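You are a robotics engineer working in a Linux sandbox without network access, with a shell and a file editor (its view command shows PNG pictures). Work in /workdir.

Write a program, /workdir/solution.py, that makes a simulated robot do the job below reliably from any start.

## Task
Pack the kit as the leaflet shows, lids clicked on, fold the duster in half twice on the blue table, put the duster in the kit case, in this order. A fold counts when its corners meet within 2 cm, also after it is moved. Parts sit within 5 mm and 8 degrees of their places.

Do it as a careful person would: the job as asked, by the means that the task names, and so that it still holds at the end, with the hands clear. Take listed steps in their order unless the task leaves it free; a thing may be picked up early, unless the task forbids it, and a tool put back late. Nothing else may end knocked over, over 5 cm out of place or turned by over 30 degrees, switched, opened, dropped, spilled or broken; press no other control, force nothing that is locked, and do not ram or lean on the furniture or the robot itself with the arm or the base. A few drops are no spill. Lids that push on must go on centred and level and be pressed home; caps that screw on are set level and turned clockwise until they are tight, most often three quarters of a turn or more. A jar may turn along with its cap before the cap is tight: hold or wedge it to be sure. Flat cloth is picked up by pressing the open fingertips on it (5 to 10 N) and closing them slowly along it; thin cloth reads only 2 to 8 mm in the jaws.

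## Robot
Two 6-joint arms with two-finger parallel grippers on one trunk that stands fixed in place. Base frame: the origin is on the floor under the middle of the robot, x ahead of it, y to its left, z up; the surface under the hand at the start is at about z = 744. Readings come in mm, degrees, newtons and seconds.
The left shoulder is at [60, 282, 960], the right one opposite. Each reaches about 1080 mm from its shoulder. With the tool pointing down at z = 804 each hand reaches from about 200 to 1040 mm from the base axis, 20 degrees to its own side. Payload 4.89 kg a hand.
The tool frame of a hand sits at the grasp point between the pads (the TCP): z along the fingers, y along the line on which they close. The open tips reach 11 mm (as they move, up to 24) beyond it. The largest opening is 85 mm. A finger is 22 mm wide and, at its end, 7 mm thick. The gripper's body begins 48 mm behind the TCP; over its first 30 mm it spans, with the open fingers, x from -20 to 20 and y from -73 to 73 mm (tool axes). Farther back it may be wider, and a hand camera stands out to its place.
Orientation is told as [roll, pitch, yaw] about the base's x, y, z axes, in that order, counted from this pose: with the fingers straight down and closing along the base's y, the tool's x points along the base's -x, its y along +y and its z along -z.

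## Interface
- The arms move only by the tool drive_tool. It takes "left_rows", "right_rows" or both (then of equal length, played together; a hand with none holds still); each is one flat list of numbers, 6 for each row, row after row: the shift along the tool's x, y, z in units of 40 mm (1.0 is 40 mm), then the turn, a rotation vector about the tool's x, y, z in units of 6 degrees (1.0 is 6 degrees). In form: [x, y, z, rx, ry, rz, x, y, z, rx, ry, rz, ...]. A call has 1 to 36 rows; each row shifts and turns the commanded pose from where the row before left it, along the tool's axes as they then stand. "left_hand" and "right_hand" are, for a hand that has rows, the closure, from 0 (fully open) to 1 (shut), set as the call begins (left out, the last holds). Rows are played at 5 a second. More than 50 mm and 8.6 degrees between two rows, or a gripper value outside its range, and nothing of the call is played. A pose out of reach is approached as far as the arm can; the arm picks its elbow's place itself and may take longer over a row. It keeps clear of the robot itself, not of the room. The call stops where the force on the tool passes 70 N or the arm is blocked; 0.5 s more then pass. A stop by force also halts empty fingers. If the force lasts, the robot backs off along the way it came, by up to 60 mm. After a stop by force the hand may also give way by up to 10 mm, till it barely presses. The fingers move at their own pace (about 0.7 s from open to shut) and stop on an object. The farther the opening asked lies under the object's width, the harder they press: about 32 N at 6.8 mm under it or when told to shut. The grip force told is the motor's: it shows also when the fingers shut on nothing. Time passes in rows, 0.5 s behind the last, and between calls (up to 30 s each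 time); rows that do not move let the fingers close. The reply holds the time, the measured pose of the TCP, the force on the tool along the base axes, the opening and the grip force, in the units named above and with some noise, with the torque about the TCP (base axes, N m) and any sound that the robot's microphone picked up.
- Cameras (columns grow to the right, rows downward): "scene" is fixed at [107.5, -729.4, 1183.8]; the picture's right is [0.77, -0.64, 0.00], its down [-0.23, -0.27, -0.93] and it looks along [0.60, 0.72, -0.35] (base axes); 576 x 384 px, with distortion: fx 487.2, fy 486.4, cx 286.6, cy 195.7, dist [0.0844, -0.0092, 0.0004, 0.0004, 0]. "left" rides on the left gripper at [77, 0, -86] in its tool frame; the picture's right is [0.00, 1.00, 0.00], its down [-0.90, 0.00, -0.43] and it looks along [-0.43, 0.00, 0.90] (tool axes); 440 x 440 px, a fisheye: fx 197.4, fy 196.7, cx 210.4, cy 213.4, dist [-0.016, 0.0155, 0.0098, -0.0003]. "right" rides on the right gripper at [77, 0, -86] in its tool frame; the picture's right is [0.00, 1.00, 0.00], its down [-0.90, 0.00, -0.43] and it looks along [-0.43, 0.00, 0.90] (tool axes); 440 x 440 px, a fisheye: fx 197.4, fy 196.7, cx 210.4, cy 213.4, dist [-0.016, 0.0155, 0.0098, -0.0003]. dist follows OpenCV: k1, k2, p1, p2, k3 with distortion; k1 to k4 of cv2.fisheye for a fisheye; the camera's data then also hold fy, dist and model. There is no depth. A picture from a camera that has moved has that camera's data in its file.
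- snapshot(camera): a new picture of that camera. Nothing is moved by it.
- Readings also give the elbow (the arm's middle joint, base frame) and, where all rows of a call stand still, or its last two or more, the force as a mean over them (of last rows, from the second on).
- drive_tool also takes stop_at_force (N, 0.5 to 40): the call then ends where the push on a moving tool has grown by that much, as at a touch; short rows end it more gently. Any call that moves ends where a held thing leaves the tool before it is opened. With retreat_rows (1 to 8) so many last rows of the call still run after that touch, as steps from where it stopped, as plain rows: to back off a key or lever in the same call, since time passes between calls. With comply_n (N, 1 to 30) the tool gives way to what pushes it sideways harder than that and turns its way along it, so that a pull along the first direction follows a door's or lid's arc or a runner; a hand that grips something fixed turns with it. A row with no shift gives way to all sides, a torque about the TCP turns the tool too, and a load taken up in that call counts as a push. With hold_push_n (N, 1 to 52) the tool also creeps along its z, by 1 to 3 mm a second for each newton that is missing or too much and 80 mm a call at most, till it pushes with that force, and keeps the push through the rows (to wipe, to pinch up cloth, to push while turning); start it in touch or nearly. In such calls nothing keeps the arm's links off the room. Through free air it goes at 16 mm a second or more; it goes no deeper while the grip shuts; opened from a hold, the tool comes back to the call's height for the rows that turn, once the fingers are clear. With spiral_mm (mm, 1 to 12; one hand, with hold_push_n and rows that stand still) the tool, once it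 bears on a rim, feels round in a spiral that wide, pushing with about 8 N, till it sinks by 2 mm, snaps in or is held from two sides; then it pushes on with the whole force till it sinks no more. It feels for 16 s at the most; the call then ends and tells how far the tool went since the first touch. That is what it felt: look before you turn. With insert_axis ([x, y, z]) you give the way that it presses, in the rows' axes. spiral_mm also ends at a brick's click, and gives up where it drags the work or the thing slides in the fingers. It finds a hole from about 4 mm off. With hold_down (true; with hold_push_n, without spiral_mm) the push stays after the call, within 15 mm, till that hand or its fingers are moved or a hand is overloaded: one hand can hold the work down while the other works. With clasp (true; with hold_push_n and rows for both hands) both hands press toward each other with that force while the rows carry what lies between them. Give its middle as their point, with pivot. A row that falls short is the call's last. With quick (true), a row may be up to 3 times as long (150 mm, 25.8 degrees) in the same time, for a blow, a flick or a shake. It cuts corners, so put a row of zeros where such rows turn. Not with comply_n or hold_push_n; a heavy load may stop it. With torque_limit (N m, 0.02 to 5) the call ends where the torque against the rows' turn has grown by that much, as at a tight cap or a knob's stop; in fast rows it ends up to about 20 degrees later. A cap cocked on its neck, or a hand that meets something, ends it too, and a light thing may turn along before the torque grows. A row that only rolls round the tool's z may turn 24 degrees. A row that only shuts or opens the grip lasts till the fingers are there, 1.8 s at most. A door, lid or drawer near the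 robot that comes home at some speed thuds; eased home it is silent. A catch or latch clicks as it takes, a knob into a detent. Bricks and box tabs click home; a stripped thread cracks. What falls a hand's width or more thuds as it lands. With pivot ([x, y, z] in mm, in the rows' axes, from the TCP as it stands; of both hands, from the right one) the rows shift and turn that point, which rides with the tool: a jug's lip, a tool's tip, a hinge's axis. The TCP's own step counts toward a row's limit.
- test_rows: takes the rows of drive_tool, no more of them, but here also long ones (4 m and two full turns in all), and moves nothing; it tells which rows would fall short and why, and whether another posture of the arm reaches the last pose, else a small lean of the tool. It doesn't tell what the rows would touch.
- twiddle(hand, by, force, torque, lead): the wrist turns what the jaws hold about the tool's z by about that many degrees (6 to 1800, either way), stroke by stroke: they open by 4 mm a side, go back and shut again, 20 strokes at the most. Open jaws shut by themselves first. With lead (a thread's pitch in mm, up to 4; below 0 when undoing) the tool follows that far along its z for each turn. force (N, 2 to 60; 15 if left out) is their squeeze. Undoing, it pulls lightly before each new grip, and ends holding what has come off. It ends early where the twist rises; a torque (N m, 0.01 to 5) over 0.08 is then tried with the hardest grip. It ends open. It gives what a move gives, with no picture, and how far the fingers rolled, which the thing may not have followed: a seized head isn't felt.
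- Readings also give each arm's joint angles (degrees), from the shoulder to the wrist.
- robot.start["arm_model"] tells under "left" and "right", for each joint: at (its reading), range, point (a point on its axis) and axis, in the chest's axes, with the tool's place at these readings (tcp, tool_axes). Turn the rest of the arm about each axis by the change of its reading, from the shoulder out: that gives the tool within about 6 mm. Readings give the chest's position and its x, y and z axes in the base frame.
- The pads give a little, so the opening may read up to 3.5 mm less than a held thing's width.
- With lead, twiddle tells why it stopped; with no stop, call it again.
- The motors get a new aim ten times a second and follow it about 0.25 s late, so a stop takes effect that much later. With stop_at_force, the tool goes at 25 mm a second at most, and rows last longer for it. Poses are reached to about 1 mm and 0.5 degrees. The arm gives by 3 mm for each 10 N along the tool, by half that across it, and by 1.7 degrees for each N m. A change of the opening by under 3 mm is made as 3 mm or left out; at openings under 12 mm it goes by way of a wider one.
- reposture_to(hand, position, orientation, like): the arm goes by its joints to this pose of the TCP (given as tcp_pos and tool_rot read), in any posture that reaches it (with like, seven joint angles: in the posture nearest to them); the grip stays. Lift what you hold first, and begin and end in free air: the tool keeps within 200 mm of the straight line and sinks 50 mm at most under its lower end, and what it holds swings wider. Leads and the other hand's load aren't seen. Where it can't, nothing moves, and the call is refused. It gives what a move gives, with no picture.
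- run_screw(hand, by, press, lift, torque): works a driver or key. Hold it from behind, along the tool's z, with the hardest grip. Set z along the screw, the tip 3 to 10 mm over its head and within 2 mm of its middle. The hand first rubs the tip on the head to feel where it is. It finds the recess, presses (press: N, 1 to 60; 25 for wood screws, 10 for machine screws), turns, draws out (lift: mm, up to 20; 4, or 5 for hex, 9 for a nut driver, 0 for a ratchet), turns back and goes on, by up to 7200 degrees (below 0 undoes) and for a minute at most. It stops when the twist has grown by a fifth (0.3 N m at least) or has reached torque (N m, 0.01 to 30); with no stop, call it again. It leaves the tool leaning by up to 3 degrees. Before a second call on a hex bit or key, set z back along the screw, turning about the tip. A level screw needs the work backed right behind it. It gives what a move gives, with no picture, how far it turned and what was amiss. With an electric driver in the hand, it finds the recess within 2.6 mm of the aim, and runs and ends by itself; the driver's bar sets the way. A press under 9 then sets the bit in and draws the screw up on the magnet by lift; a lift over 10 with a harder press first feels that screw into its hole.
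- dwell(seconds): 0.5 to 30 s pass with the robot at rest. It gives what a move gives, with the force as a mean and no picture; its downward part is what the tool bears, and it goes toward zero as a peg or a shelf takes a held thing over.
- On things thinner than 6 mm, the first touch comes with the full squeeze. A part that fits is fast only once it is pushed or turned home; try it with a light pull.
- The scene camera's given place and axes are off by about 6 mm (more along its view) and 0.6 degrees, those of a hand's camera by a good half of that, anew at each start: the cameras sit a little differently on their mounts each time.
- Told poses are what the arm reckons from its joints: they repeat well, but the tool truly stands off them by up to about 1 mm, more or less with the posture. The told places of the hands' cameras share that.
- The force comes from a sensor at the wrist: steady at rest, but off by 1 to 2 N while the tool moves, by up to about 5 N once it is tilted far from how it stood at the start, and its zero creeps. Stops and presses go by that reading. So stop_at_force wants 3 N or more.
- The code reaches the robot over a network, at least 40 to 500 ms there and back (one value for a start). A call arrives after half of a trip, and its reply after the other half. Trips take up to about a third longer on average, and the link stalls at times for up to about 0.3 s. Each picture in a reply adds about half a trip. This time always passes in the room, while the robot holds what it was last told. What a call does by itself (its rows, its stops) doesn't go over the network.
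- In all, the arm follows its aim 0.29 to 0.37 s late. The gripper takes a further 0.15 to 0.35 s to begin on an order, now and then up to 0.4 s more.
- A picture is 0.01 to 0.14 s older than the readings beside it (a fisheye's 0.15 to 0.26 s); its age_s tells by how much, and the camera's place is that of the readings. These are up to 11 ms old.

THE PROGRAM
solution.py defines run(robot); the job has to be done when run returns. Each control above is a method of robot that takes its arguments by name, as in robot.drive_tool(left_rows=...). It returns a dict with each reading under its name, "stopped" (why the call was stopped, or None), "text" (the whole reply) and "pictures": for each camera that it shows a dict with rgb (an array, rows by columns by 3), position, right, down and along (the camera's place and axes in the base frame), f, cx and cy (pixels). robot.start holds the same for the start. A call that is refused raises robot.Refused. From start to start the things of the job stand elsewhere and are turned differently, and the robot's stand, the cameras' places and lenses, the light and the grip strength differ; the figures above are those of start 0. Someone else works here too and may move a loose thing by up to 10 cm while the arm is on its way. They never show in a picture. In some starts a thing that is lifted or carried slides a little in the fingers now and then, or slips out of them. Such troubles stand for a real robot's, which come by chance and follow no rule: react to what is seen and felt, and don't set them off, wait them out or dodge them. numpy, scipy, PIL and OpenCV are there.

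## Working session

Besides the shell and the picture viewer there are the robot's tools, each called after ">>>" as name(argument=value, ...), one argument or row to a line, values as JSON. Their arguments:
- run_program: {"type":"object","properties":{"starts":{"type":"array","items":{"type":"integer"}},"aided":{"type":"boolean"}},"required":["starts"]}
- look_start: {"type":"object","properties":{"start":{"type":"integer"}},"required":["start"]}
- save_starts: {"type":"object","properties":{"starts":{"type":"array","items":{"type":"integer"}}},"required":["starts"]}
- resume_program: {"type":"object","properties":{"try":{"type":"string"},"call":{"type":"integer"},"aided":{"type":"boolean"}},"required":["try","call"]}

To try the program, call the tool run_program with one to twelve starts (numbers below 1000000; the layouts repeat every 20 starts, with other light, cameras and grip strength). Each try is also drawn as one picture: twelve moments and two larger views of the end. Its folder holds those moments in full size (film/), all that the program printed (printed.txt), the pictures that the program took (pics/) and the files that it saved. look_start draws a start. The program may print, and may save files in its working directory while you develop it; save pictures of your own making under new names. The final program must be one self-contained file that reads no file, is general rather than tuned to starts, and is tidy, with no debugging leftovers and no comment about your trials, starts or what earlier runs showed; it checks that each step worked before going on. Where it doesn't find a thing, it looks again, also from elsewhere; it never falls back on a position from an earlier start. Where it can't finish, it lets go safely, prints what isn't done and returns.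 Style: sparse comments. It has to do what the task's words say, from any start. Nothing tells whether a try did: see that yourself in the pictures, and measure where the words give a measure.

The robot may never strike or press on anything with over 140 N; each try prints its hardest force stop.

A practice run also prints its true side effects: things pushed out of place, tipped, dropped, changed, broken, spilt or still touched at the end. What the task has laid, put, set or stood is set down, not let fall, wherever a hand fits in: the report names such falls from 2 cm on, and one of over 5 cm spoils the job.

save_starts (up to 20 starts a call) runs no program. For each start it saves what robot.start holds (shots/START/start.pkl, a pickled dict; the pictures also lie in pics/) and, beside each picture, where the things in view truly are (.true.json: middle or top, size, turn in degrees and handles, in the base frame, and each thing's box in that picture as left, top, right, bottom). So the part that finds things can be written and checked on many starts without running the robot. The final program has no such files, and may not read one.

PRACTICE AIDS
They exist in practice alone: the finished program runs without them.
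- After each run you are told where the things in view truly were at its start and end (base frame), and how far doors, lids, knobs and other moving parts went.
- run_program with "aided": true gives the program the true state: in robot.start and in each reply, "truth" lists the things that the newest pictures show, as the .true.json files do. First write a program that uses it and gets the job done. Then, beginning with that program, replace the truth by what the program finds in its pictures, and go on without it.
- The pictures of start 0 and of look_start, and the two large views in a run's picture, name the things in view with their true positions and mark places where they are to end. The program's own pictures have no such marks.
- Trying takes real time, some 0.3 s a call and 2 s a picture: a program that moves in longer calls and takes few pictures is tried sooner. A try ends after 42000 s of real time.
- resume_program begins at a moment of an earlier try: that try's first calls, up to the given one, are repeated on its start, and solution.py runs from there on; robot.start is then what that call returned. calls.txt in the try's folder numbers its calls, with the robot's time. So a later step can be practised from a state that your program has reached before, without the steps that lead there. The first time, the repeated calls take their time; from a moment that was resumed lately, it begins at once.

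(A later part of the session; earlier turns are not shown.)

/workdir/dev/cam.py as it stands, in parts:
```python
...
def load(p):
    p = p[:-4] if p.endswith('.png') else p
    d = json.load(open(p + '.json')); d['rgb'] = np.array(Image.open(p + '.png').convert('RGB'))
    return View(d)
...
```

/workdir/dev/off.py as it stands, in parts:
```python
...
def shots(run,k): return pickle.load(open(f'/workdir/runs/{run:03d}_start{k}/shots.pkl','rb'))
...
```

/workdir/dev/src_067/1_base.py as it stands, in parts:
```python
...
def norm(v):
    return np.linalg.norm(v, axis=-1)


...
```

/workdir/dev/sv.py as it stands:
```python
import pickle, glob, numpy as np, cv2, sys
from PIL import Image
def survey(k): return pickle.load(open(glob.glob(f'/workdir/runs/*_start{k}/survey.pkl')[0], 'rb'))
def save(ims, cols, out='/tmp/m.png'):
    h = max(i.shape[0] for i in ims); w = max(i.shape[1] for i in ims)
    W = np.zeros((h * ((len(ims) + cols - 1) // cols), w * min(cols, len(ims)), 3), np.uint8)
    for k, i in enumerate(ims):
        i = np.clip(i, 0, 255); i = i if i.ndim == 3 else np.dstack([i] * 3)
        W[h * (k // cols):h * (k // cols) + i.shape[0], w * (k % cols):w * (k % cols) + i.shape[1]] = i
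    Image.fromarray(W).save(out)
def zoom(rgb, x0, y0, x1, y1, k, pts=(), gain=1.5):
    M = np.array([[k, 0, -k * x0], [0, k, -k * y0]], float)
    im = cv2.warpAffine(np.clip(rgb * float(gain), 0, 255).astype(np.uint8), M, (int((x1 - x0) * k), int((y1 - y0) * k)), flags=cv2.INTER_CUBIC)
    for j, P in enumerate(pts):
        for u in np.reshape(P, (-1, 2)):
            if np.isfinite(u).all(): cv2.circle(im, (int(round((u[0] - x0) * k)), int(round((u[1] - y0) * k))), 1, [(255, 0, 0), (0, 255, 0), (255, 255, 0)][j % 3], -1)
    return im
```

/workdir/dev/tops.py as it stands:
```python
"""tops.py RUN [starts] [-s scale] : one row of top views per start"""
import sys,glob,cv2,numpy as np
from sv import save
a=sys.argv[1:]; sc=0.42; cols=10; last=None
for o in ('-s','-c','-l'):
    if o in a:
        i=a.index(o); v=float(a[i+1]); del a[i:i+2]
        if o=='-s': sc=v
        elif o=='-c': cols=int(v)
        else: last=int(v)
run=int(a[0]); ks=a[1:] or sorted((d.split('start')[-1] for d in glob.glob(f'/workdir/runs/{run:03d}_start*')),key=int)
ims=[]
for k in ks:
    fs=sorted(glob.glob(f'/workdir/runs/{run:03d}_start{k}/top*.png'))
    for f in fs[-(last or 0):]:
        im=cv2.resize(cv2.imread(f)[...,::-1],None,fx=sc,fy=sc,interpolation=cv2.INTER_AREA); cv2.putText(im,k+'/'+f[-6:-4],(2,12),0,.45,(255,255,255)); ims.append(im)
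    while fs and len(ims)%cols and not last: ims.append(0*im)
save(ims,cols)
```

```bash
cd /workdir; for k in 225 227 231 232 235 236; do echo == $k; grep -E "^(SHAPE 1|AFTER|TRIAL|TROUBLE duster)" runs/068_start$k/log.txt | cut -c1-170 | head -8; done; grep -B14 "TROUBLE duster the fingers missed" runs/068_start227/log.txt runs/068_start232/log.txt -h | cut -c1-140
```

```text
== 225
SHAPE 1 [148.71 299.52 145.96 302.22] [1.01 1.01 1.01 1.01] [6.19 2.27 5.64 5.54] [150.63 304.6 ] 294.93
TRIAL 0 [(44, 4, 2.4), (44, 0, 4.0)]
AFTER [150.82 278.9  146.5  302.07] 294.93
TRIAL 1 [(38, 4, 3.2)]
AFTER [151.09 278.1  145.84 304.85] 294.93
== 227
SHAPE 1 [146.73 295.72 146.96 298.96] [1. 1. 1. 1.] [2.13 2.71 5.09 3.83] [149.76 300.92] 293.84
TRIAL 0 [(44, -4, 2.8), (44, 0, 3.5)]
AFTER [146.35 269.99 148.65 302.53] 293.84
TRIAL 1 [(38, -4, 3.2)]
AFTER [143.81 271.29 149.96 300.25] 293.84
TROUBLE duster the fingers missed the duster
SHAPE 1 [145.06 247.59 145.01 305.72] [0.61 0.62 0.97 0.72] [ 8.71  2.66  0.82 21.35] [157.43 298.6 ] 293.84
SHAPE 1 [146.41 296.46 147.48 297.57] [1.   1.01 1.01 1.01] [4.31 0.83 2.56 4.31] [150.41 300.53] 292.79
== 231
SHAPE 1 [147.9  297.19 146.06 298.91] [1.   1.01 1.02 1.01] [3.71 1.67 2.1  3.48] [149.61 300.56] 293.8
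TRIAL 0 [(44, -4, 2.3), (44, 0, 3.5)]
AFTER [151.47 269.02 146.51 301.92] 293.8
TRIAL 1 [(38, -4, 3.9)]
AFTER [148.37 272.27 146.16 301.14] 293.8
TROUBLE duster <run_path>.Slip: stopped in row 7 (left hand): the held thing left the tool; the commanded pose is now the measured one
== 232
SHAPE 1 [147.23 295.03 145.1  299.8 ] [1.01 1.01 1.03 1.01] [6.09 1.86 1.54 4.91] [150.68 301.78] 291.46
TRIAL 0 [(38, 4, 2.4), (44, 0, 3.2)]
AFTER [143.32 275.35 147.84 301.98] 291.46
TRIAL 1 [(44, 4, 3.2)]
AFTER [151.35 273.61 137.08 299.97] 291.46
TROUBLE duster the fingers missed the duster
SHAPE 1 [143.54 246.37 135.19 304.18] [0.62 0.35 0.94 0.61] [26.05  5.46  1.27 14.36] [161.66 292.04] 291.46
SHAPE 1 [146.39 297.43 146.27 297.55] [1.02 1.02 1.02 1.01] [3.21 2.64 5.93 4.43] [149.28 301.25] 292.98
== 235
SHAPE 1 [147.3  301.96 146.05 299.04] [1.   1.01 1.01 1.01] [3.35 1.7  6.1  5.39] [150.13 302.97] 295.35
TRIAL 0 [(44, -4, 5.0)]
AFTER [139.83 286.25 151.66 299.58] 295.35
TRIAL 1 [(38, -4, 1.7), (44, 0, 7.9)]
AFTER [157.65 276.59 133.61 302.19] 295.35
TROUBLE duster DONE
== 236
TROUBLE duster <run_path>.Slip: stopped in row 1 (right hand): the held thing left the tool; the commanded pose is now the measured one
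SHAPE 1 [146.54 296.33 147.61 298.3 ] [1.02 1.01 1.   1.01] [5.34 1.51 3.23 4.68] [149.87 300.13] 291.85
TRIAL 0 [(38, 4, 2.1), (44, 0, 4.0)]
AFTER [144.61 275.7  147.04 297.58] 291.85
TRIAL 1 [(44, 4, 5.2)]
AFTER [145.28 272.56 146.54 297.54] 291.85
    848.7 hold_push=7.49 left_hand=0.61 l [721.9, 0.5, 757.2] [0.0, 17.1, -6.0] F[0.4, 1.5, 8.0] w32.5
    851.0 hold_push=7.49 left_hand=0.68 l [721.7, 0.2, 757.4] [0.2, 17.2, -6.0] F[0.0, 1.5, 9.0] w26.8
    852.2 hold_push=7.49 left_hand=0.75 l [721.9, 1.1, 757.8] [-0.1, 17.1, -6.0] F[0.3, 1.8, 8.5] w20.0
    853.7 hold_push=7.49 left_hand=0.82 l [721.9, 0.6, 757.8] [-0.2, 17.3, -6.1] F[0.5, 1.0, 8.1] w14.5
    860.1 hold_push=7.49 left_hand=1.00 l [721.6, 0.2, 757.9] [-0.2, 17.1, -6.1] F[0.0, -0.3, 6.6] w6.0
    861.4 l [720.9, 0.4, 768.3] [-0.2, 17.1, -6.1] F[0.4, 0.6, 0.0] w2.8
    862.6 l [721.1, 0.3, 772.9] [0.3, 18.1, -6.4] F[0.3, 0.3, 0.2] w2.8
    864.9 stop_at_f=3.00 l [721.1, -0.0, 758.4] [0.3, 18.1, -6.4] F[0.3, 0.5, 2.4] w2.8 stopped in row 8 (left hand): the force on the tool 
    866.3 hold_push=7.39 l [720.9, 0.2, 758.1] [0.1, 17.9, -6.4] F[0.7, -0.5, 6.9] w2.8
    868.0 hold_push=7.39 left_hand=0.80 l [720.3, 0.1, 757.5] [0.0, 17.8, -6.5] F[0.0, 1.0, 7.3] w17.2
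    869.6 hold_push=7.39 left_hand=0.61 l [719.9, 0.1, 756.4] [0.0, 17.9, -6.5] F[-0.3, 1.5, 6.9] w33.5
    871.3 hold_push=7.39 left_hand=0.41 l [719.2, -0.1, 754.4] [-0.1, 17.8, -6.5] F[-0.3, 1.6, 7.2] w51.2
    872.8 l [719.1, 0.1, 781.6] [0.0, 17.9, -6.5] F[0.0, 0.2, 0.4] w50.5
    874.0 l [718.8, 0.3, 902.9] [0.0, 17.8, -6.5] F[0.3, 0.1, 0.8] w50.5
TROUBLE duster the fingers missed the duster
--
    816.2 hold_push=8.48 left_hand=0.68 l [679.7, 256.5, 760.7] [0.0, 17.7, 6.7] F[0.8, -1.6, 8.8] w26.4
    817.9 hold_push=8.48 left_hand=0.75 l [679.6, 256.5, 761.3] [0.2, 17.7, 6.8] F[-0.9, 0.3, 9.5] w20.4
    819.4 hold_push=8.48 left_hand=0.82 l [679.6, 256.4, 761.4] [0.0, 17.6, 6.7] F[0.2, -1.0, 9.4] w14.4
    826.0 hold_push=8.48 left_hand=1.00 l [679.9, 256.6, 762.1] [0.0, 17.8, 6.6] F[2.1, -0.9, 9.0] w7.6
    827.9 l [679.3, 256.9, 773.0] [0.4, 18.0, 6.8] F[0.9, -0.5, 1.5] w2.4
    829.3 l [679.0, 255.7, 776.3] [-0.2, 18.0, 6.1] F[1.0, -0.5, 1.8] w2.4
    831.1 stop_at_f=3.00 l [678.8, 255.9, 769.1] [-0.2, 18.0, 6.1] F[1.0, 0.2, 4.2] w2.4 stopped in row 5 (left hand): the force on the tool
    832.6 hold_push=8.69 l [678.7, 255.6, 767.8] [-0.2, 17.9, 6.1] F[1.7, 0.7, 6.5] w2.4
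    834.2 hold_push=8.69 l [678.8, 255.2, 767.3] [-0.1, 17.9, 6.1] F[1.8, 0.6, 7.8] w2.4
    836.1 hold_push=8.69 left_hand=0.80 l [677.3, 255.9, 762.2] [-0.1, 17.9, 6.1] F[1.2, -0.1, 3.4] w16.4
    838.1 hold_push=8.69 left_hand=0.61 l [676.3, 254.7, 760.4] [0.0, 17.8, 6.2] F[0.2, -1.3, 9.7] w33.6
    839.9 hold_push=8.69 left_hand=0.41 l [675.4, 254.8, 758.0] [0.0, 17.7, 6.2] F[1.0, 0.5, 9.0] w50.0
    841.4 l [674.9, 254.9, 785.8] [-0.1, 17.8, 6.2] F[1.1, -0.1, 0.9] w49.6
    842.8 l [674.9, 255.1, 906.2] [-0.1, 17.7, 6.2] F[0.9, -0.3, 0.6] w49.6
TROUBLE duster the fingers missed the duster
```

```bash
cd /workdir/dev; python3 - <<'E'
import cv2,numpy as np
from sv import save
ims=[]
for k,ns in ((227,(6,8,9)),(232,(4,6,7)),(226,(4,6,7)),(228,(4,6,7))):
    for n in ns:
        im=cv2.resize(cv2.imread(f'/workdir/runs/068_start{k}/top{n:02d}.png')[...,::-1][40:420,40:420],None,fx=.7,fy=.7,interpolation=cv2.INTER_AREA); cv2.putText(im,f'{k}/{n}',(2,12),0,.45,(255,255,255)); ims.append(im)
save(ims,6)
E
```

```text
(no output)
```

View /tmp/m.png

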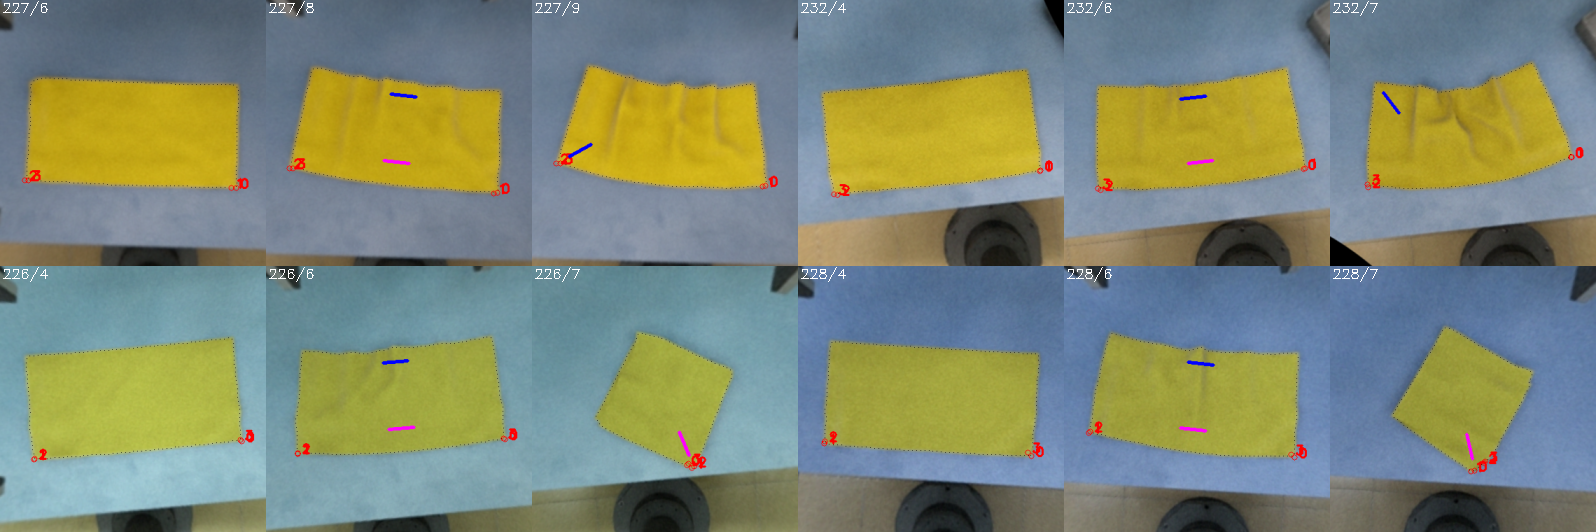

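```bash
cd /workdir/dev; python3 st.py 62 63 65 67 68 | sed -E 's/-?[0-9]+,-?[0-9]+ //g' | cut -c1-120; python3 - <<'E'
import glob,re
rows=[]
for d in sorted(glob.glob('/workdir/runs/06[57]_*')):
    L=open(d+'/log.txt').read().split('\n')
    for i,l in enumerate(L):
        if l.startswith('LIFT'):
            ws=[re.search(r' w([\d.]+)',x)[1] for x in L[i-4:i] if ' w' in x]
            zs=[re.search(r', ([\d.]+)\] \[',x)[1] for x in L[i-9:i] if ' w' in x]
            nx=[x for x in L[i:] if x.startswith('SHEET')]
            if nx: rows.append((max(int(x) for x in re.findall(r'\d\d:(\d+)',nx[0])),d[14:],ws,[round(float(z)-float(zs[1]),1) for z in zs]))
for r in sorted(rows): print(*r)
E
```

```text
062/104 | d-28 z3 | c w4.4 | l w3.9 | => 12 flat 11 adj 12 z[ 9 12 13 18]
062/105 | d-25 z1 | c w4.4 | l w4.0 | => 17 flat 12 adj 14 z[ 8  8 10 20]
062/106 | d-31 z-4 | c w4.0 | l w4.0 | => 12 flat 11 adj 11 z[ 5  9 11 12]
062/106 | d-28 z-7 | c w4.0 | l w4.0 | => 21 flat 18 adj 18 z[ 5  6 10 17]
062/107 | d-25 z-2 | c w4.1 | l w4.1 | => 10 flat 8 adj 9 z[ 5  7 10 13]
062/108 | d-27 z-3 | c w4.1 | l w4.1 | => 7 flat 7 adj 7 z[ 8  9 11 14]
062/108 | d-28 z-2 | c w4.1 | l w4.1 | => 11 flat 11 adj 11 z[ 7 10 12 13]
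062/110 | d-24 z-6 | c w4.0 | l w4.0 | => 9 flat 9 adj 9 z[ 5  6  4 10]
062/111 | d-24 z0 | c w4.4 | l w3.6 | => 19 flat 19 adj 14 z[ 6  9 10 12]
062/112 | d-22 z-2 | c w4.2 | l w3.4 | => 10 flat 10 adj 8 z[ 7  9  9 12]
062/113 | d-23 z-1 | c w4.3 | l w4.0 | => 13 flat 12 adj 12 z[ 5 10 12 13]
062/114 | d-27 z-2 | c w4.0 | l w4.0 | => 11 flat 8 adj 11 z[ 6 13 15 17]
062/115 | d-25 z-1 | c w6.0 | l w4.0 | => 13 flat 13 adj 11 z[ 7  8  6 12]
063/117 | d-28 z-4 | c w4.0 | l w3.7 | => 17 flat 17 adj 13 z[ 6  9  8 12]
063/119 | d-27 z-1 | c w3.9 | l w3.6 | => 19 flat 10 adj 17 z[ 6 18 24 22]
063/125 | d-24 z-3 | c w3.6 | l w3.6 | => 11 flat 11 adj 11 z[ 8  9 10 12]
063/127 | d-27 z-3 | c w4.0 | l w4.0 | => 17 flat 15 adj 15 z[ 7  8  7 16]
063/141 | d-28 z-9 | c w5.2 | l w4.8 | => 23 flat 22 adj 19 z[10 15 10 15]
065/116 | d-25 z-6 | c w6.5 | l w4.4 | => 9 flat 8 adj 9 z[ 4  7  8 13]
065/122 | d-28 z-1 | c w4.0 | l w3.6 | => 10 flat 8 adj 10 z[ 6  6  7 14]
065/124 | d-26 z-1 | c w6.4 | l w4.4 | => 23 flat 23 adj 23 z[ 6  9 12 12]
065/126 | d-30 z-7 | c w6.5 | l w4.3 | => 8 flat 6 adj 8 z[ 6  8  9 13]
065/126 | d-24 z-1 | c w4.7 | l w4.3 | => 15 flat 7 adj 15 z[ 8 10 11 23]
065/128 | d-25 z0 | c w4.0 | l w4.0 | => 12 flat 10 adj 12 z[ 8  7  7 15]
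065/130 | d-28 z-9 | c w4.4 | l w4.0 | => 11 flat 9 adj 11 z[ 4  5  8 15]
065/131 | d-26 z-1 | c w4.1 | l w3.5 | => 11 flat 10 adj 11 z[ 6  7  8 11]
065/134 | d-26 z-2 | c w4.4 | l w3.9 | => 17 flat 10 adj 17 z[ 6 11 18 21]
065/143 | d-23 z-1 | c w6.5 | l w4.0 | => 7 flat 6 adj 7 z[ 7 10  9 12]
065/143 | d-24 z4 | c w6.1 | l w4.8 | => 8 flat 8 adj 8 z[11 14 14 14]
065/161 | d-29 z-8 | c w4.3 | l w3.9 | => 17 flat 15 adj 17 z[ 6  7 10 17]
067/213 | d-25 z2 | c w4.9 | l w4.2 | => 13 flat 10 adj 13 z[ 8  8  9 17]
067/215 | d-24 z-2 | c w3.9 | l w3.9 | => 11 flat 8 adj 11 z[ 5  9 13 16]
067/215 | d-25 z-1 | c w4.4 | l w3.9 | => 9 flat 5 adj 9 z[ 5  9 13 14]
067/219 | d-25 z-3 | c w4.8 | l w4.4 | => 10 flat 10 adj 10 z[ 5  7  5 13]
067/220 | d-23 z9 | c w4.0 | l w4.0 | => 6 flat 5 adj 6 z[15 16 17 19]
067/221 | d-27 z-4 | c w4.4 | l w4.1 | => 16 flat 13 adj 16 z[ 7  9  6 19]
067/222 | d-25 z1 | c w4.0 | l w4.0 | => 13 flat 8 adj 13 z[ 6 12  8 17]
067/223 | d-27 z-2 | c w3.8 | l w3.8 | => 10 flat 9 adj 10 z[ 6  8 10 15]
067/224 | d-31 z-9 | c w6.5 | l w4.3 | => 12 flat 6 adj 12 z[ 7 11 16 19]
067/224 | d-28 z-1 | c w4.1 | l w4.1 | => 21 flat 18 adj 19 z[ 7 11 19 22]
068/235 | d-30 z-7 | c w4.0 | l w4.0 | => 8 flat 6 adj 8 z[ 6 11 12 14]
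7 065_start143 ['19.9', '14.1', '3.6', '3.6'] [13.1, 0.0, -0.4, 0.2, 0.5, 0.8, 1.0, 0.5, 11.2]
8 065_start116 ['19.7', '12.2', '5.1', '5.1'] [14.9, 0.0, -0.4, 0.1, 0.8, 1.0, 1.2, 0.7, 12.4]
8 065_start126 ['20.1', '13.6', '4.0', '4.0'] [14.1, 0.0, -0.4, 0.2, 0.4, 0.9, 1.1, 1.0, 11.6]
8 067_start222 ['21.2', '14.8', '3.2', '3.2'] [13.5, 0.0, -0.3, 0.5, 0.8, 1.1, 1.2, 1.1, 11.9]
8 067_start224 ['20.4', '14.4', '3.6', '3.6'] [13.1, 0.0, -0.4, 0.2, 0.7, 1.2, 1.3, 1.2, 11.7]
9 065_start143 ['19.2', '14.1', '5.5', '5.1'] [13.2, 0.0, -0.3, 0.3, 0.8, 0.8, 1.2, 0.8, 11.8]
9 067_start220 ['20.5', '14.5', '5.9', '5.9'] [15.1, 0.0, -0.3, 0.3, 0.8, 1.1, 1.3, 1.2, 11.7]
11 065_start161 ['19.1', '13.3', '3.1', '2.7'] [14.2, 0.0, -0.3, 0.9, 1.0, 1.4, 1.3, 1.1, 11.6]
12 065_start122 ['19.6', '13.6', '4.8', '4.8'] [0.3, 0.0, 0.0, 0.5, 1.0, 1.5, 1.6, 1.6, 12.5]
12 065_start128 ['18.8', '13.1', '3.2', '3.2'] [0.3, 0.0, -0.1, 0.7, 0.9, 1.2, 1.3, 1.3, 11.3]
13 065_start126 ['19.5', '13.9', '5.9', '5.9'] [14.1, 0.0, -0.3, 0.4, 0.8, 1.1, 1.2, 1.2, 11.2]
13 065_start130 ['20.8', '14.8', '4.8', '4.4'] [14.9, 0.0, -0.2, 0.5, 1.0, 1.0, 1.2, 1.0, 10.4]
13 067_start223 ['20.6', '14.3', '5.2', '5.2'] [13.1, 0.0, -0.3, 0.3, 0.7, 1.1, 1.2, 1.1, 11.7]
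14 067_start213 ['21.3', '14.8', '6.8', '3.4'] [14.1, 0.0, -0.4, 0.1, 0.9, 1.1, 1.2, 1.2, 12.3]
14 067_start219 ['18.9', '13.2', '3.1', '3.1'] [14.6, 0.0, -0.3, 0.4, 0.8, 1.1, 1.2, 0.9, 11.6]
15 065_start134 ['20.0', '14.3', '6.0', '3.6'] [13.4, 0.0, -0.3, 0.2, 0.4, 0.7, 0.9, 0.9, 11.5]
15 067_start215 ['20.8', '14.0', '6.5', '3.1'] [14.8, 0.0, -0.3, 0.3, 0.8, 0.9, 1.0, 0.9, 11.6]
15 067_start215 ['21.3', '14.3', '6.8', '6.0'] [14.6, 0.0, -0.4, 0.1, 0.7, 1.0, 1.2, 1.1, 11.5]
15 067_start221 ['20.1', '13.6', '3.7', '3.7'] [14.4, 0.0, -0.4, 0.4, 0.8, 1.4, 1.5, 1.1, 12.2]
16 065_start128 ['19.6', '13.1', '4.8', '4.8'] [0.7, 0.0, 0.0, 0.8, 1.5, 1.8, 1.9, 1.7, 11.8]
17 065_start131 ['19.2', '12.4', '4.9', '4.3'] [14.1, 0.0, -0.4, 0.1, 0.6, 0.8, 1.1, 1.0, 11.1]
23 067_start224 ['20.4', '13.9', '5.5', '5.3'] [13.0, 0.0, -0.5, 0.0, 0.8, 1.1, 1.3, 1.0, 11.1]
25 065_start124 ['19.2', '13.6', '4.0', '3.6'] [15.7, 0.0, -0.2, 0.4, 0.8, 1.2, 1.3, 1.4, 12.1]
31 065_start131 ['18.4', '12.7', '4.1', '4.1'] [15.4, 0.0, -0.3, 0.5, 0.8, 1.3, 1.4, 1.2, 12.1]
95 065_start122 ['19.6', '14.0', '5.2', '2.8'] [14.0, 0.0, -0.3, 0.2, 0.6, 1.0, 0.8, 1.0, 11.7]
125 067_start214 ['21.3', '14.4', '1.9', '1.9'] [12.5, 0.0, -0.3, 0.2, 0.5, 0.7, 0.9, 0.7, 11.4]
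149 067_start222 ['21.2', '15.1', '3.6', '2.3'] [0.3, 0.0, 0.0, 0.5, 0.8, 1.0, 1.2, 1.1, 11.3]
198 067_start218 ['20.8', '13.2', '4.3', '1.9'] [13.2, 0.0, -0.4, 0.2, 0.6, 0.8, 1.1, 0.9, 11.7]
265 067_start216 ['21.2', '14.8', '2.0', '2.0'] [13.0, 0.0, -0.4, 0.1, 0.4, 0.8, 1.3, 1.0, 12.5]
```

```bash
cd /workdir/dev; python3 arch.py 65 67 | cut -c1-100 | tail -16
```

```text
14 067/219/12 left [3.1, 3.1] right [3.6, 4.4] lean [-178, -18, -1] [18, 1]
15 065/134/17 left [6.0, 3.6] right [7.3, 4.4] lean [-180, -18, 0] [18, 0]
15 067/215/5 left [6.8, 6.0] right [3.6, 4.4] lean [-185, -17, 2] [17, -2]
15 067/215/13 left [6.5, 3.1] right [3.9, 4.4] lean [-186, -17, 2] [17, -2]
15 067/221/5 left [3.7, 3.7] right [4.1, 6.5] lean [-183, -18, 1] [18, -1]
16 065/128/18 left [4.8, 4.8] right [6.1, 4.4] lean [-3, -18, 1] [18, -1]
17 065/131/14 left [4.9, 4.3] right [4.3, 4.3] lean [-178, -18, -1] [18, 1]
23 067/224/14 left [5.5, 5.3] right [3.6, 4.3] lean [8, -17, -2] [17, 2]
25 065/124/6 left [4.0, 3.6] right [6.8, 4.4] lean [6, -17, -2] [17, 2]
31 065/131/8 left [4.1, 4.1] right [4.1, 2.7] lean [-178, -18, -1] [18, 1]
95 065/122/13 left [5.2, 2.8] right [2.0, 2.8] lean [-4, -18, 1] [18, -1]
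125 067/214/6 left [1.9, 1.9] right [1.9, 1.9] lean [-180, -18, 0] [18, 0]
149 067/222/14 left [3.6, 2.3] right [2.0, 2.0, 2.3, 2.0] lean [-4, -17, 1] [17, -1]
198 067/218/10 left [4.3, 1.9] right [1.9, 1.9, 2.4, 2.4] lean [3, -18, -1] [18, 1]
265 067/216/6 left [2.0, 2.0] right [2.0, 2.4, 2.4, 3.6] lean [5, -18, -1] [18, 1]
999 067/218/17 left [3.5, 3.5] right [4.3, 2.4, 2.4] lean [3, -18, -1] [18, 1]
```

View /tmp/m.png

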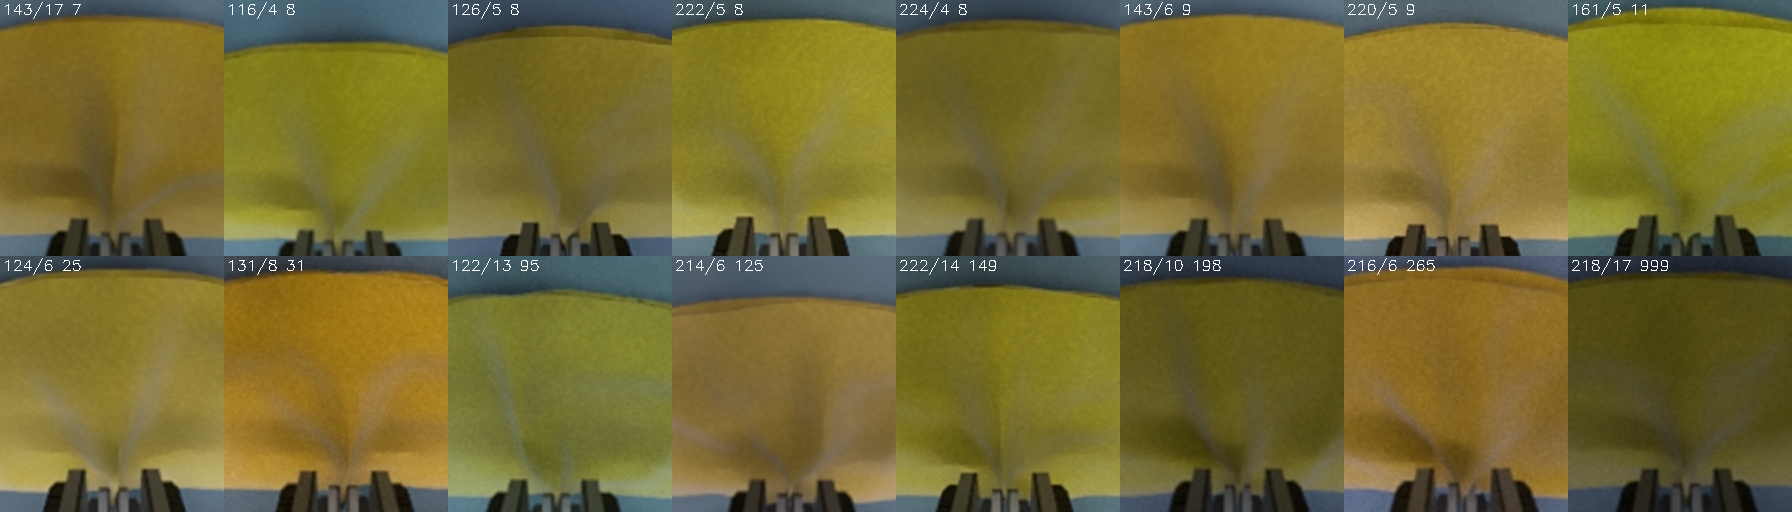

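```bash
cd /workdir/dev; cat > aim.py <<'E'
import glob,re,sys,pickle,numpy as np
from scipy.spatial.transform import Rotation
rows=[]
for d in sorted(sum([glob.glob('/workdir/runs/%03d_*'%int(r)) for r in sys.argv[1:]],[])):
    L=open(d+'/log.txt').read().split('\n'); SH=None
    for i,l in enumerate(L):
        if not l.startswith('LIFT'): continue
        SH=SH or pickle.load(open(d+'/shots.pkl','rb'))
        n=int([x for x in L[:i] if x.startswith('  #')][-1].split()[0][1:]); C=np.array(SH[n]['T']['duster']['own_corners'])[:,:2]; mid=np.array(SH[n]['T']['duster']['centre'])[:2]
        C=C[np.argsort(C[:,1])]; a,b=C[:2].mean(0),C[2:].mean(0); u=(b-a)/np.linalg.norm(b-a)
        plan=[x for x in L[:i] if x.startswith('PLAN')][-1]; P=[np.array([float(v) for v in g.split()]) for g in re.findall(r'\[(.*?)\]',plan)]
        def tip(x):
            g=[np.array(eval('['+v+']')) for v in re.findall(r'\[(.*?)\]',x)]; R=Rotation.from_euler('xyz',g[1],degrees=True).as_matrix()@np.diag([-1,1,-1]); return ((g[0]+R[:,2]*23)[:2]-(a+b)/2)@u, g[2][:2]@u
        nx=[x for x in L[i:] if x.startswith('SHEET')]
        if nx: rows.append((max(int(x) for x in re.findall(r'\d\d:(\d+)',nx[0])),d[14:],re.search(r' w([\d.]+)',L[i-1])[1],'plan %.1f'%((P[0][:2]-(a+b)/2)@u),'tip %.1f'%tip(L[i-7])[0],'centre %.1f'%((mid-(a+b)/2)@u),'right %.1f'%((P[1][:2]-(a+b)/2)@u),'depth %.0f'%np.linalg.norm(P[0][:2]-(a+b)/2),'F',[round(float(tip(x)[1]),1) for x in L[i-7:i-1]]))
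for r in sorted(rows): print(*r)
E
python3 aim.py 65 67
```

```text
7 065_start143 3.6 plan 0.7 tip 0.5 centre -0.9 right 0.7 depth 127 F [0.6, -0.1, -0.7, 0.0, 0.6, -0.4]
8 065_start116 5.1 plan 1.5 tip 1.1 centre 0.0 right 1.4 depth 125 F [-0.4, -1.3, 0.5, -0.3, 0.2, -2.4]
8 065_start126 4.0 plan 0.4 tip 0.4 centre -0.4 right 0.2 depth 126 F [0.5, 0.7, 0.5, 2.1, 1.4, 0.1]
8 067_start222 3.2 plan 1.2 tip 1.9 centre 0.1 right 1.1 depth 127 F [-0.8, -0.1, -1.1, 0.2, 0.1, -1.1]
8 067_start224 3.6 plan -0.6 tip -0.3 centre -2.3 right -1.4 depth 125 F [0.1, -1.0, 0.5, 0.6, -1.6, -1.4]
9 065_start143 5.1 plan 0.5 tip 0.5 centre -0.7 right 0.7 depth 126 F [-0.2, 0.0, 1.2, 0.5, 0.7, -0.9]
9 067_start220 5.9 plan -2.2 tip -1.9 centre -1.9 right -1.9 depth 127 F [0.4, -0.9, 0.6, -1.6, -0.8, 0.9]
11 065_start161 2.7 plan 0.2 tip 0.5 centre -0.1 right 0.2 depth 126 F [1.2, 1.8, 1.1, 1.4, 1.6, 1.2]
12 065_start122 4.8 plan 0.1 tip -0.3 centre -0.3 right -0.0 depth 125 F [-0.9, -1.8, -0.2, -1.1, -1.8, -2.3]
12 065_start128 3.2 plan -0.1 tip -0.2 centre 0.5 right -0.1 depth 126 F [0.3, -1.0, -0.1, 0.6, -0.3, -0.5]
13 065_start126 5.9 plan 2.1 tip 1.6 centre 0.5 right 1.7 depth 127 F [0.2, 0.4, 1.5, -0.4, 2.3, 1.3]
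13 065_start130 4.4 plan 2.0 tip 2.1 centre -0.6 right 1.8 depth 125 F [-0.5, -0.5, 0.6, -0.7, -0.3, -1.4]
13 067_start223 5.2 plan 0.1 tip 0.2 centre -0.3 right -0.5 depth 126 F [0.7, 1.2, 1.3, 0.9, 0.9, 0.5]
14 067_start213 3.4 plan -0.1 tip -0.0 centre 1.1 right -0.2 depth 127 F [1.0, -0.4, 0.4, 0.6, -1.1, 1.3]
14 067_start219 3.1 plan 0.1 tip 0.1 centre 0.2 right 0.2 depth 127 F [0.9, -0.7, -0.3, -0.5, -0.7, 0.3]
15 065_start134 3.6 plan 1.4 tip 1.2 centre 1.9 right 0.8 depth 126 F [0.5, -0.2, -0.0, -0.4, -1.0, -0.7]
15 067_start215 3.1 plan 0.9 tip 0.7 centre -0.3 right 0.9 depth 125 F [0.8, 0.1, -0.3, -1.1, 1.2, -0.7]
15 067_start215 6.0 plan 0.4 tip 0.0 centre 0.1 right 0.7 depth 127 F [1.7, 1.2, -0.1, -0.7, -0.4, -0.1]
15 067_start221 3.7 plan -0.7 tip 0.1 centre 0.3 right -0.9 depth 126 F [1.3, 1.3, -1.6, 0.7, 0.3, 0.6]
16 065_start128 4.8 plan 1.3 tip 1.4 centre 1.1 right 0.9 depth 127 F [-0.6, -0.7, -1.3, -0.4, -0.1, -1.8]
17 065_start131 4.3 plan -0.1 tip -0.0 centre -0.2 right -0.1 depth 125 F [0.4, 0.0, -0.9, -0.3, -0.8, -1.0]
23 067_start224 5.3 plan 1.3 tip 1.6 centre 3.2 right 0.5 depth 124 F [-0.3, 0.3, 0.6, -0.3, 1.6, -1.3]
25 065_start124 3.6 plan 5.1 tip 5.2 centre 4.0 right 2.5 depth 121 F [0.2, 0.2, 0.0, 0.2, -0.1, -0.0]
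31 065_start131 4.1 plan -1.7 tip -1.6 centre -0.9 right -1.3 depth 127 F [1.0, 0.1, 0.2, -0.1, -0.4, 0.4]
95 065_start122 2.8 plan 0.8 tip 0.8 centre 0.7 right 0.5 depth 125 F [-0.3, -1.5, 0.3, -1.0, -0.6, -0.4]
125 067_start214 1.9 plan -1.6 tip -1.9 centre -1.2 right -0.7 depth 126 F [2.5, 0.4, 1.3, 1.6, 2.6, -0.0]
149 067_start222 2.3 plan -0.9 tip -0.7 centre -1.1 right -0.5 depth 127 F [0.1, -0.0, 0.5, 0.3, -0.2, -0.7]
198 067_start218 1.9 plan -1.4 tip -1.5 centre -1.6 right -1.1 depth 124 F [1.5, -0.1, -0.2, -0.7, -0.5, -0.4]
265 067_start216 2.0 plan 3.2 tip 2.8 centre 1.5 right 0.4 depth 120 F [-1.4, -0.4, -0.7, -1.1, -0.1, -0.6]
```

```bash
cd /workdir/dev; python3 tops.py 68 234 231 -c 8 -s 0.45
```

```text
(no output)
```

View /tmp/m.png

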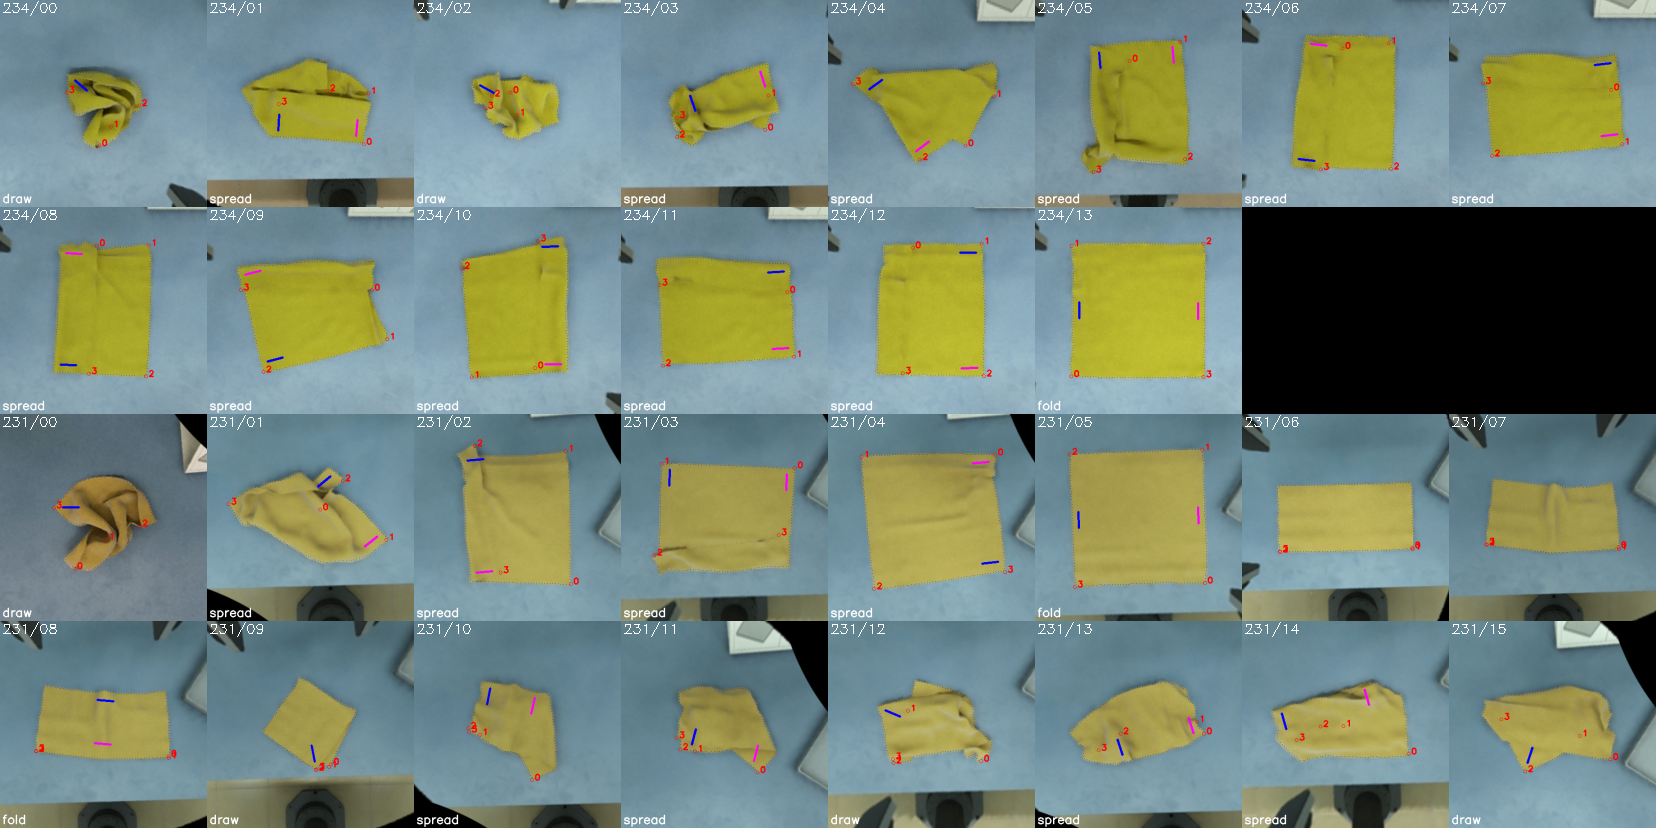

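```bash
cd /workdir/dev; cat ed.py; diff -rq src src_067; grep -n "44" src/6_cloth.py
```

```text
import glob
def sub(n,*pairs):
    f=glob.glob('/workdir/dev/src/%s*.py'%n)[0]; t=open(f).read()
    for a,b in pairs:
        assert a in t,(f,a); t=t.replace(a,b)
    open(f,'w').write(t)
def cut(n,a,b,new):
    f=glob.glob('/workdir/dev/src/%s*.py'%n)[0]; t=open(f).read(); i=t.index(a); j=t.index(b,i) if b else len(t)
    open(f,'w').write(t[:i]+new+t[j:])
Files src/6_cloth.py and src_067/6_cloth.py differ
Files src/8_dbg.py and src_067/8_dbg.py differ
Files src/9_run.py and src_067/9_run.py differ
125:        y = SIDE[hand] * np.clip(SIDE[hand] * xy[1] + 440, 100, 800)
273:        rig.move({h: pose + vec(0, 0, 50, 0, 0, 0) for h, pose in poses.items()}, grip=44)
274:        self.pinch({OTHER[hand]: poses[OTHER[hand]]}, 44, slowly=True, least=3)
278:        for inward, width, force in ((44, 22, 6), (0, 24, 5)):
404:                             for depth, height in ((-35, 350), (-35, 120), (50, 60), (self.margin + 285, 44),
```

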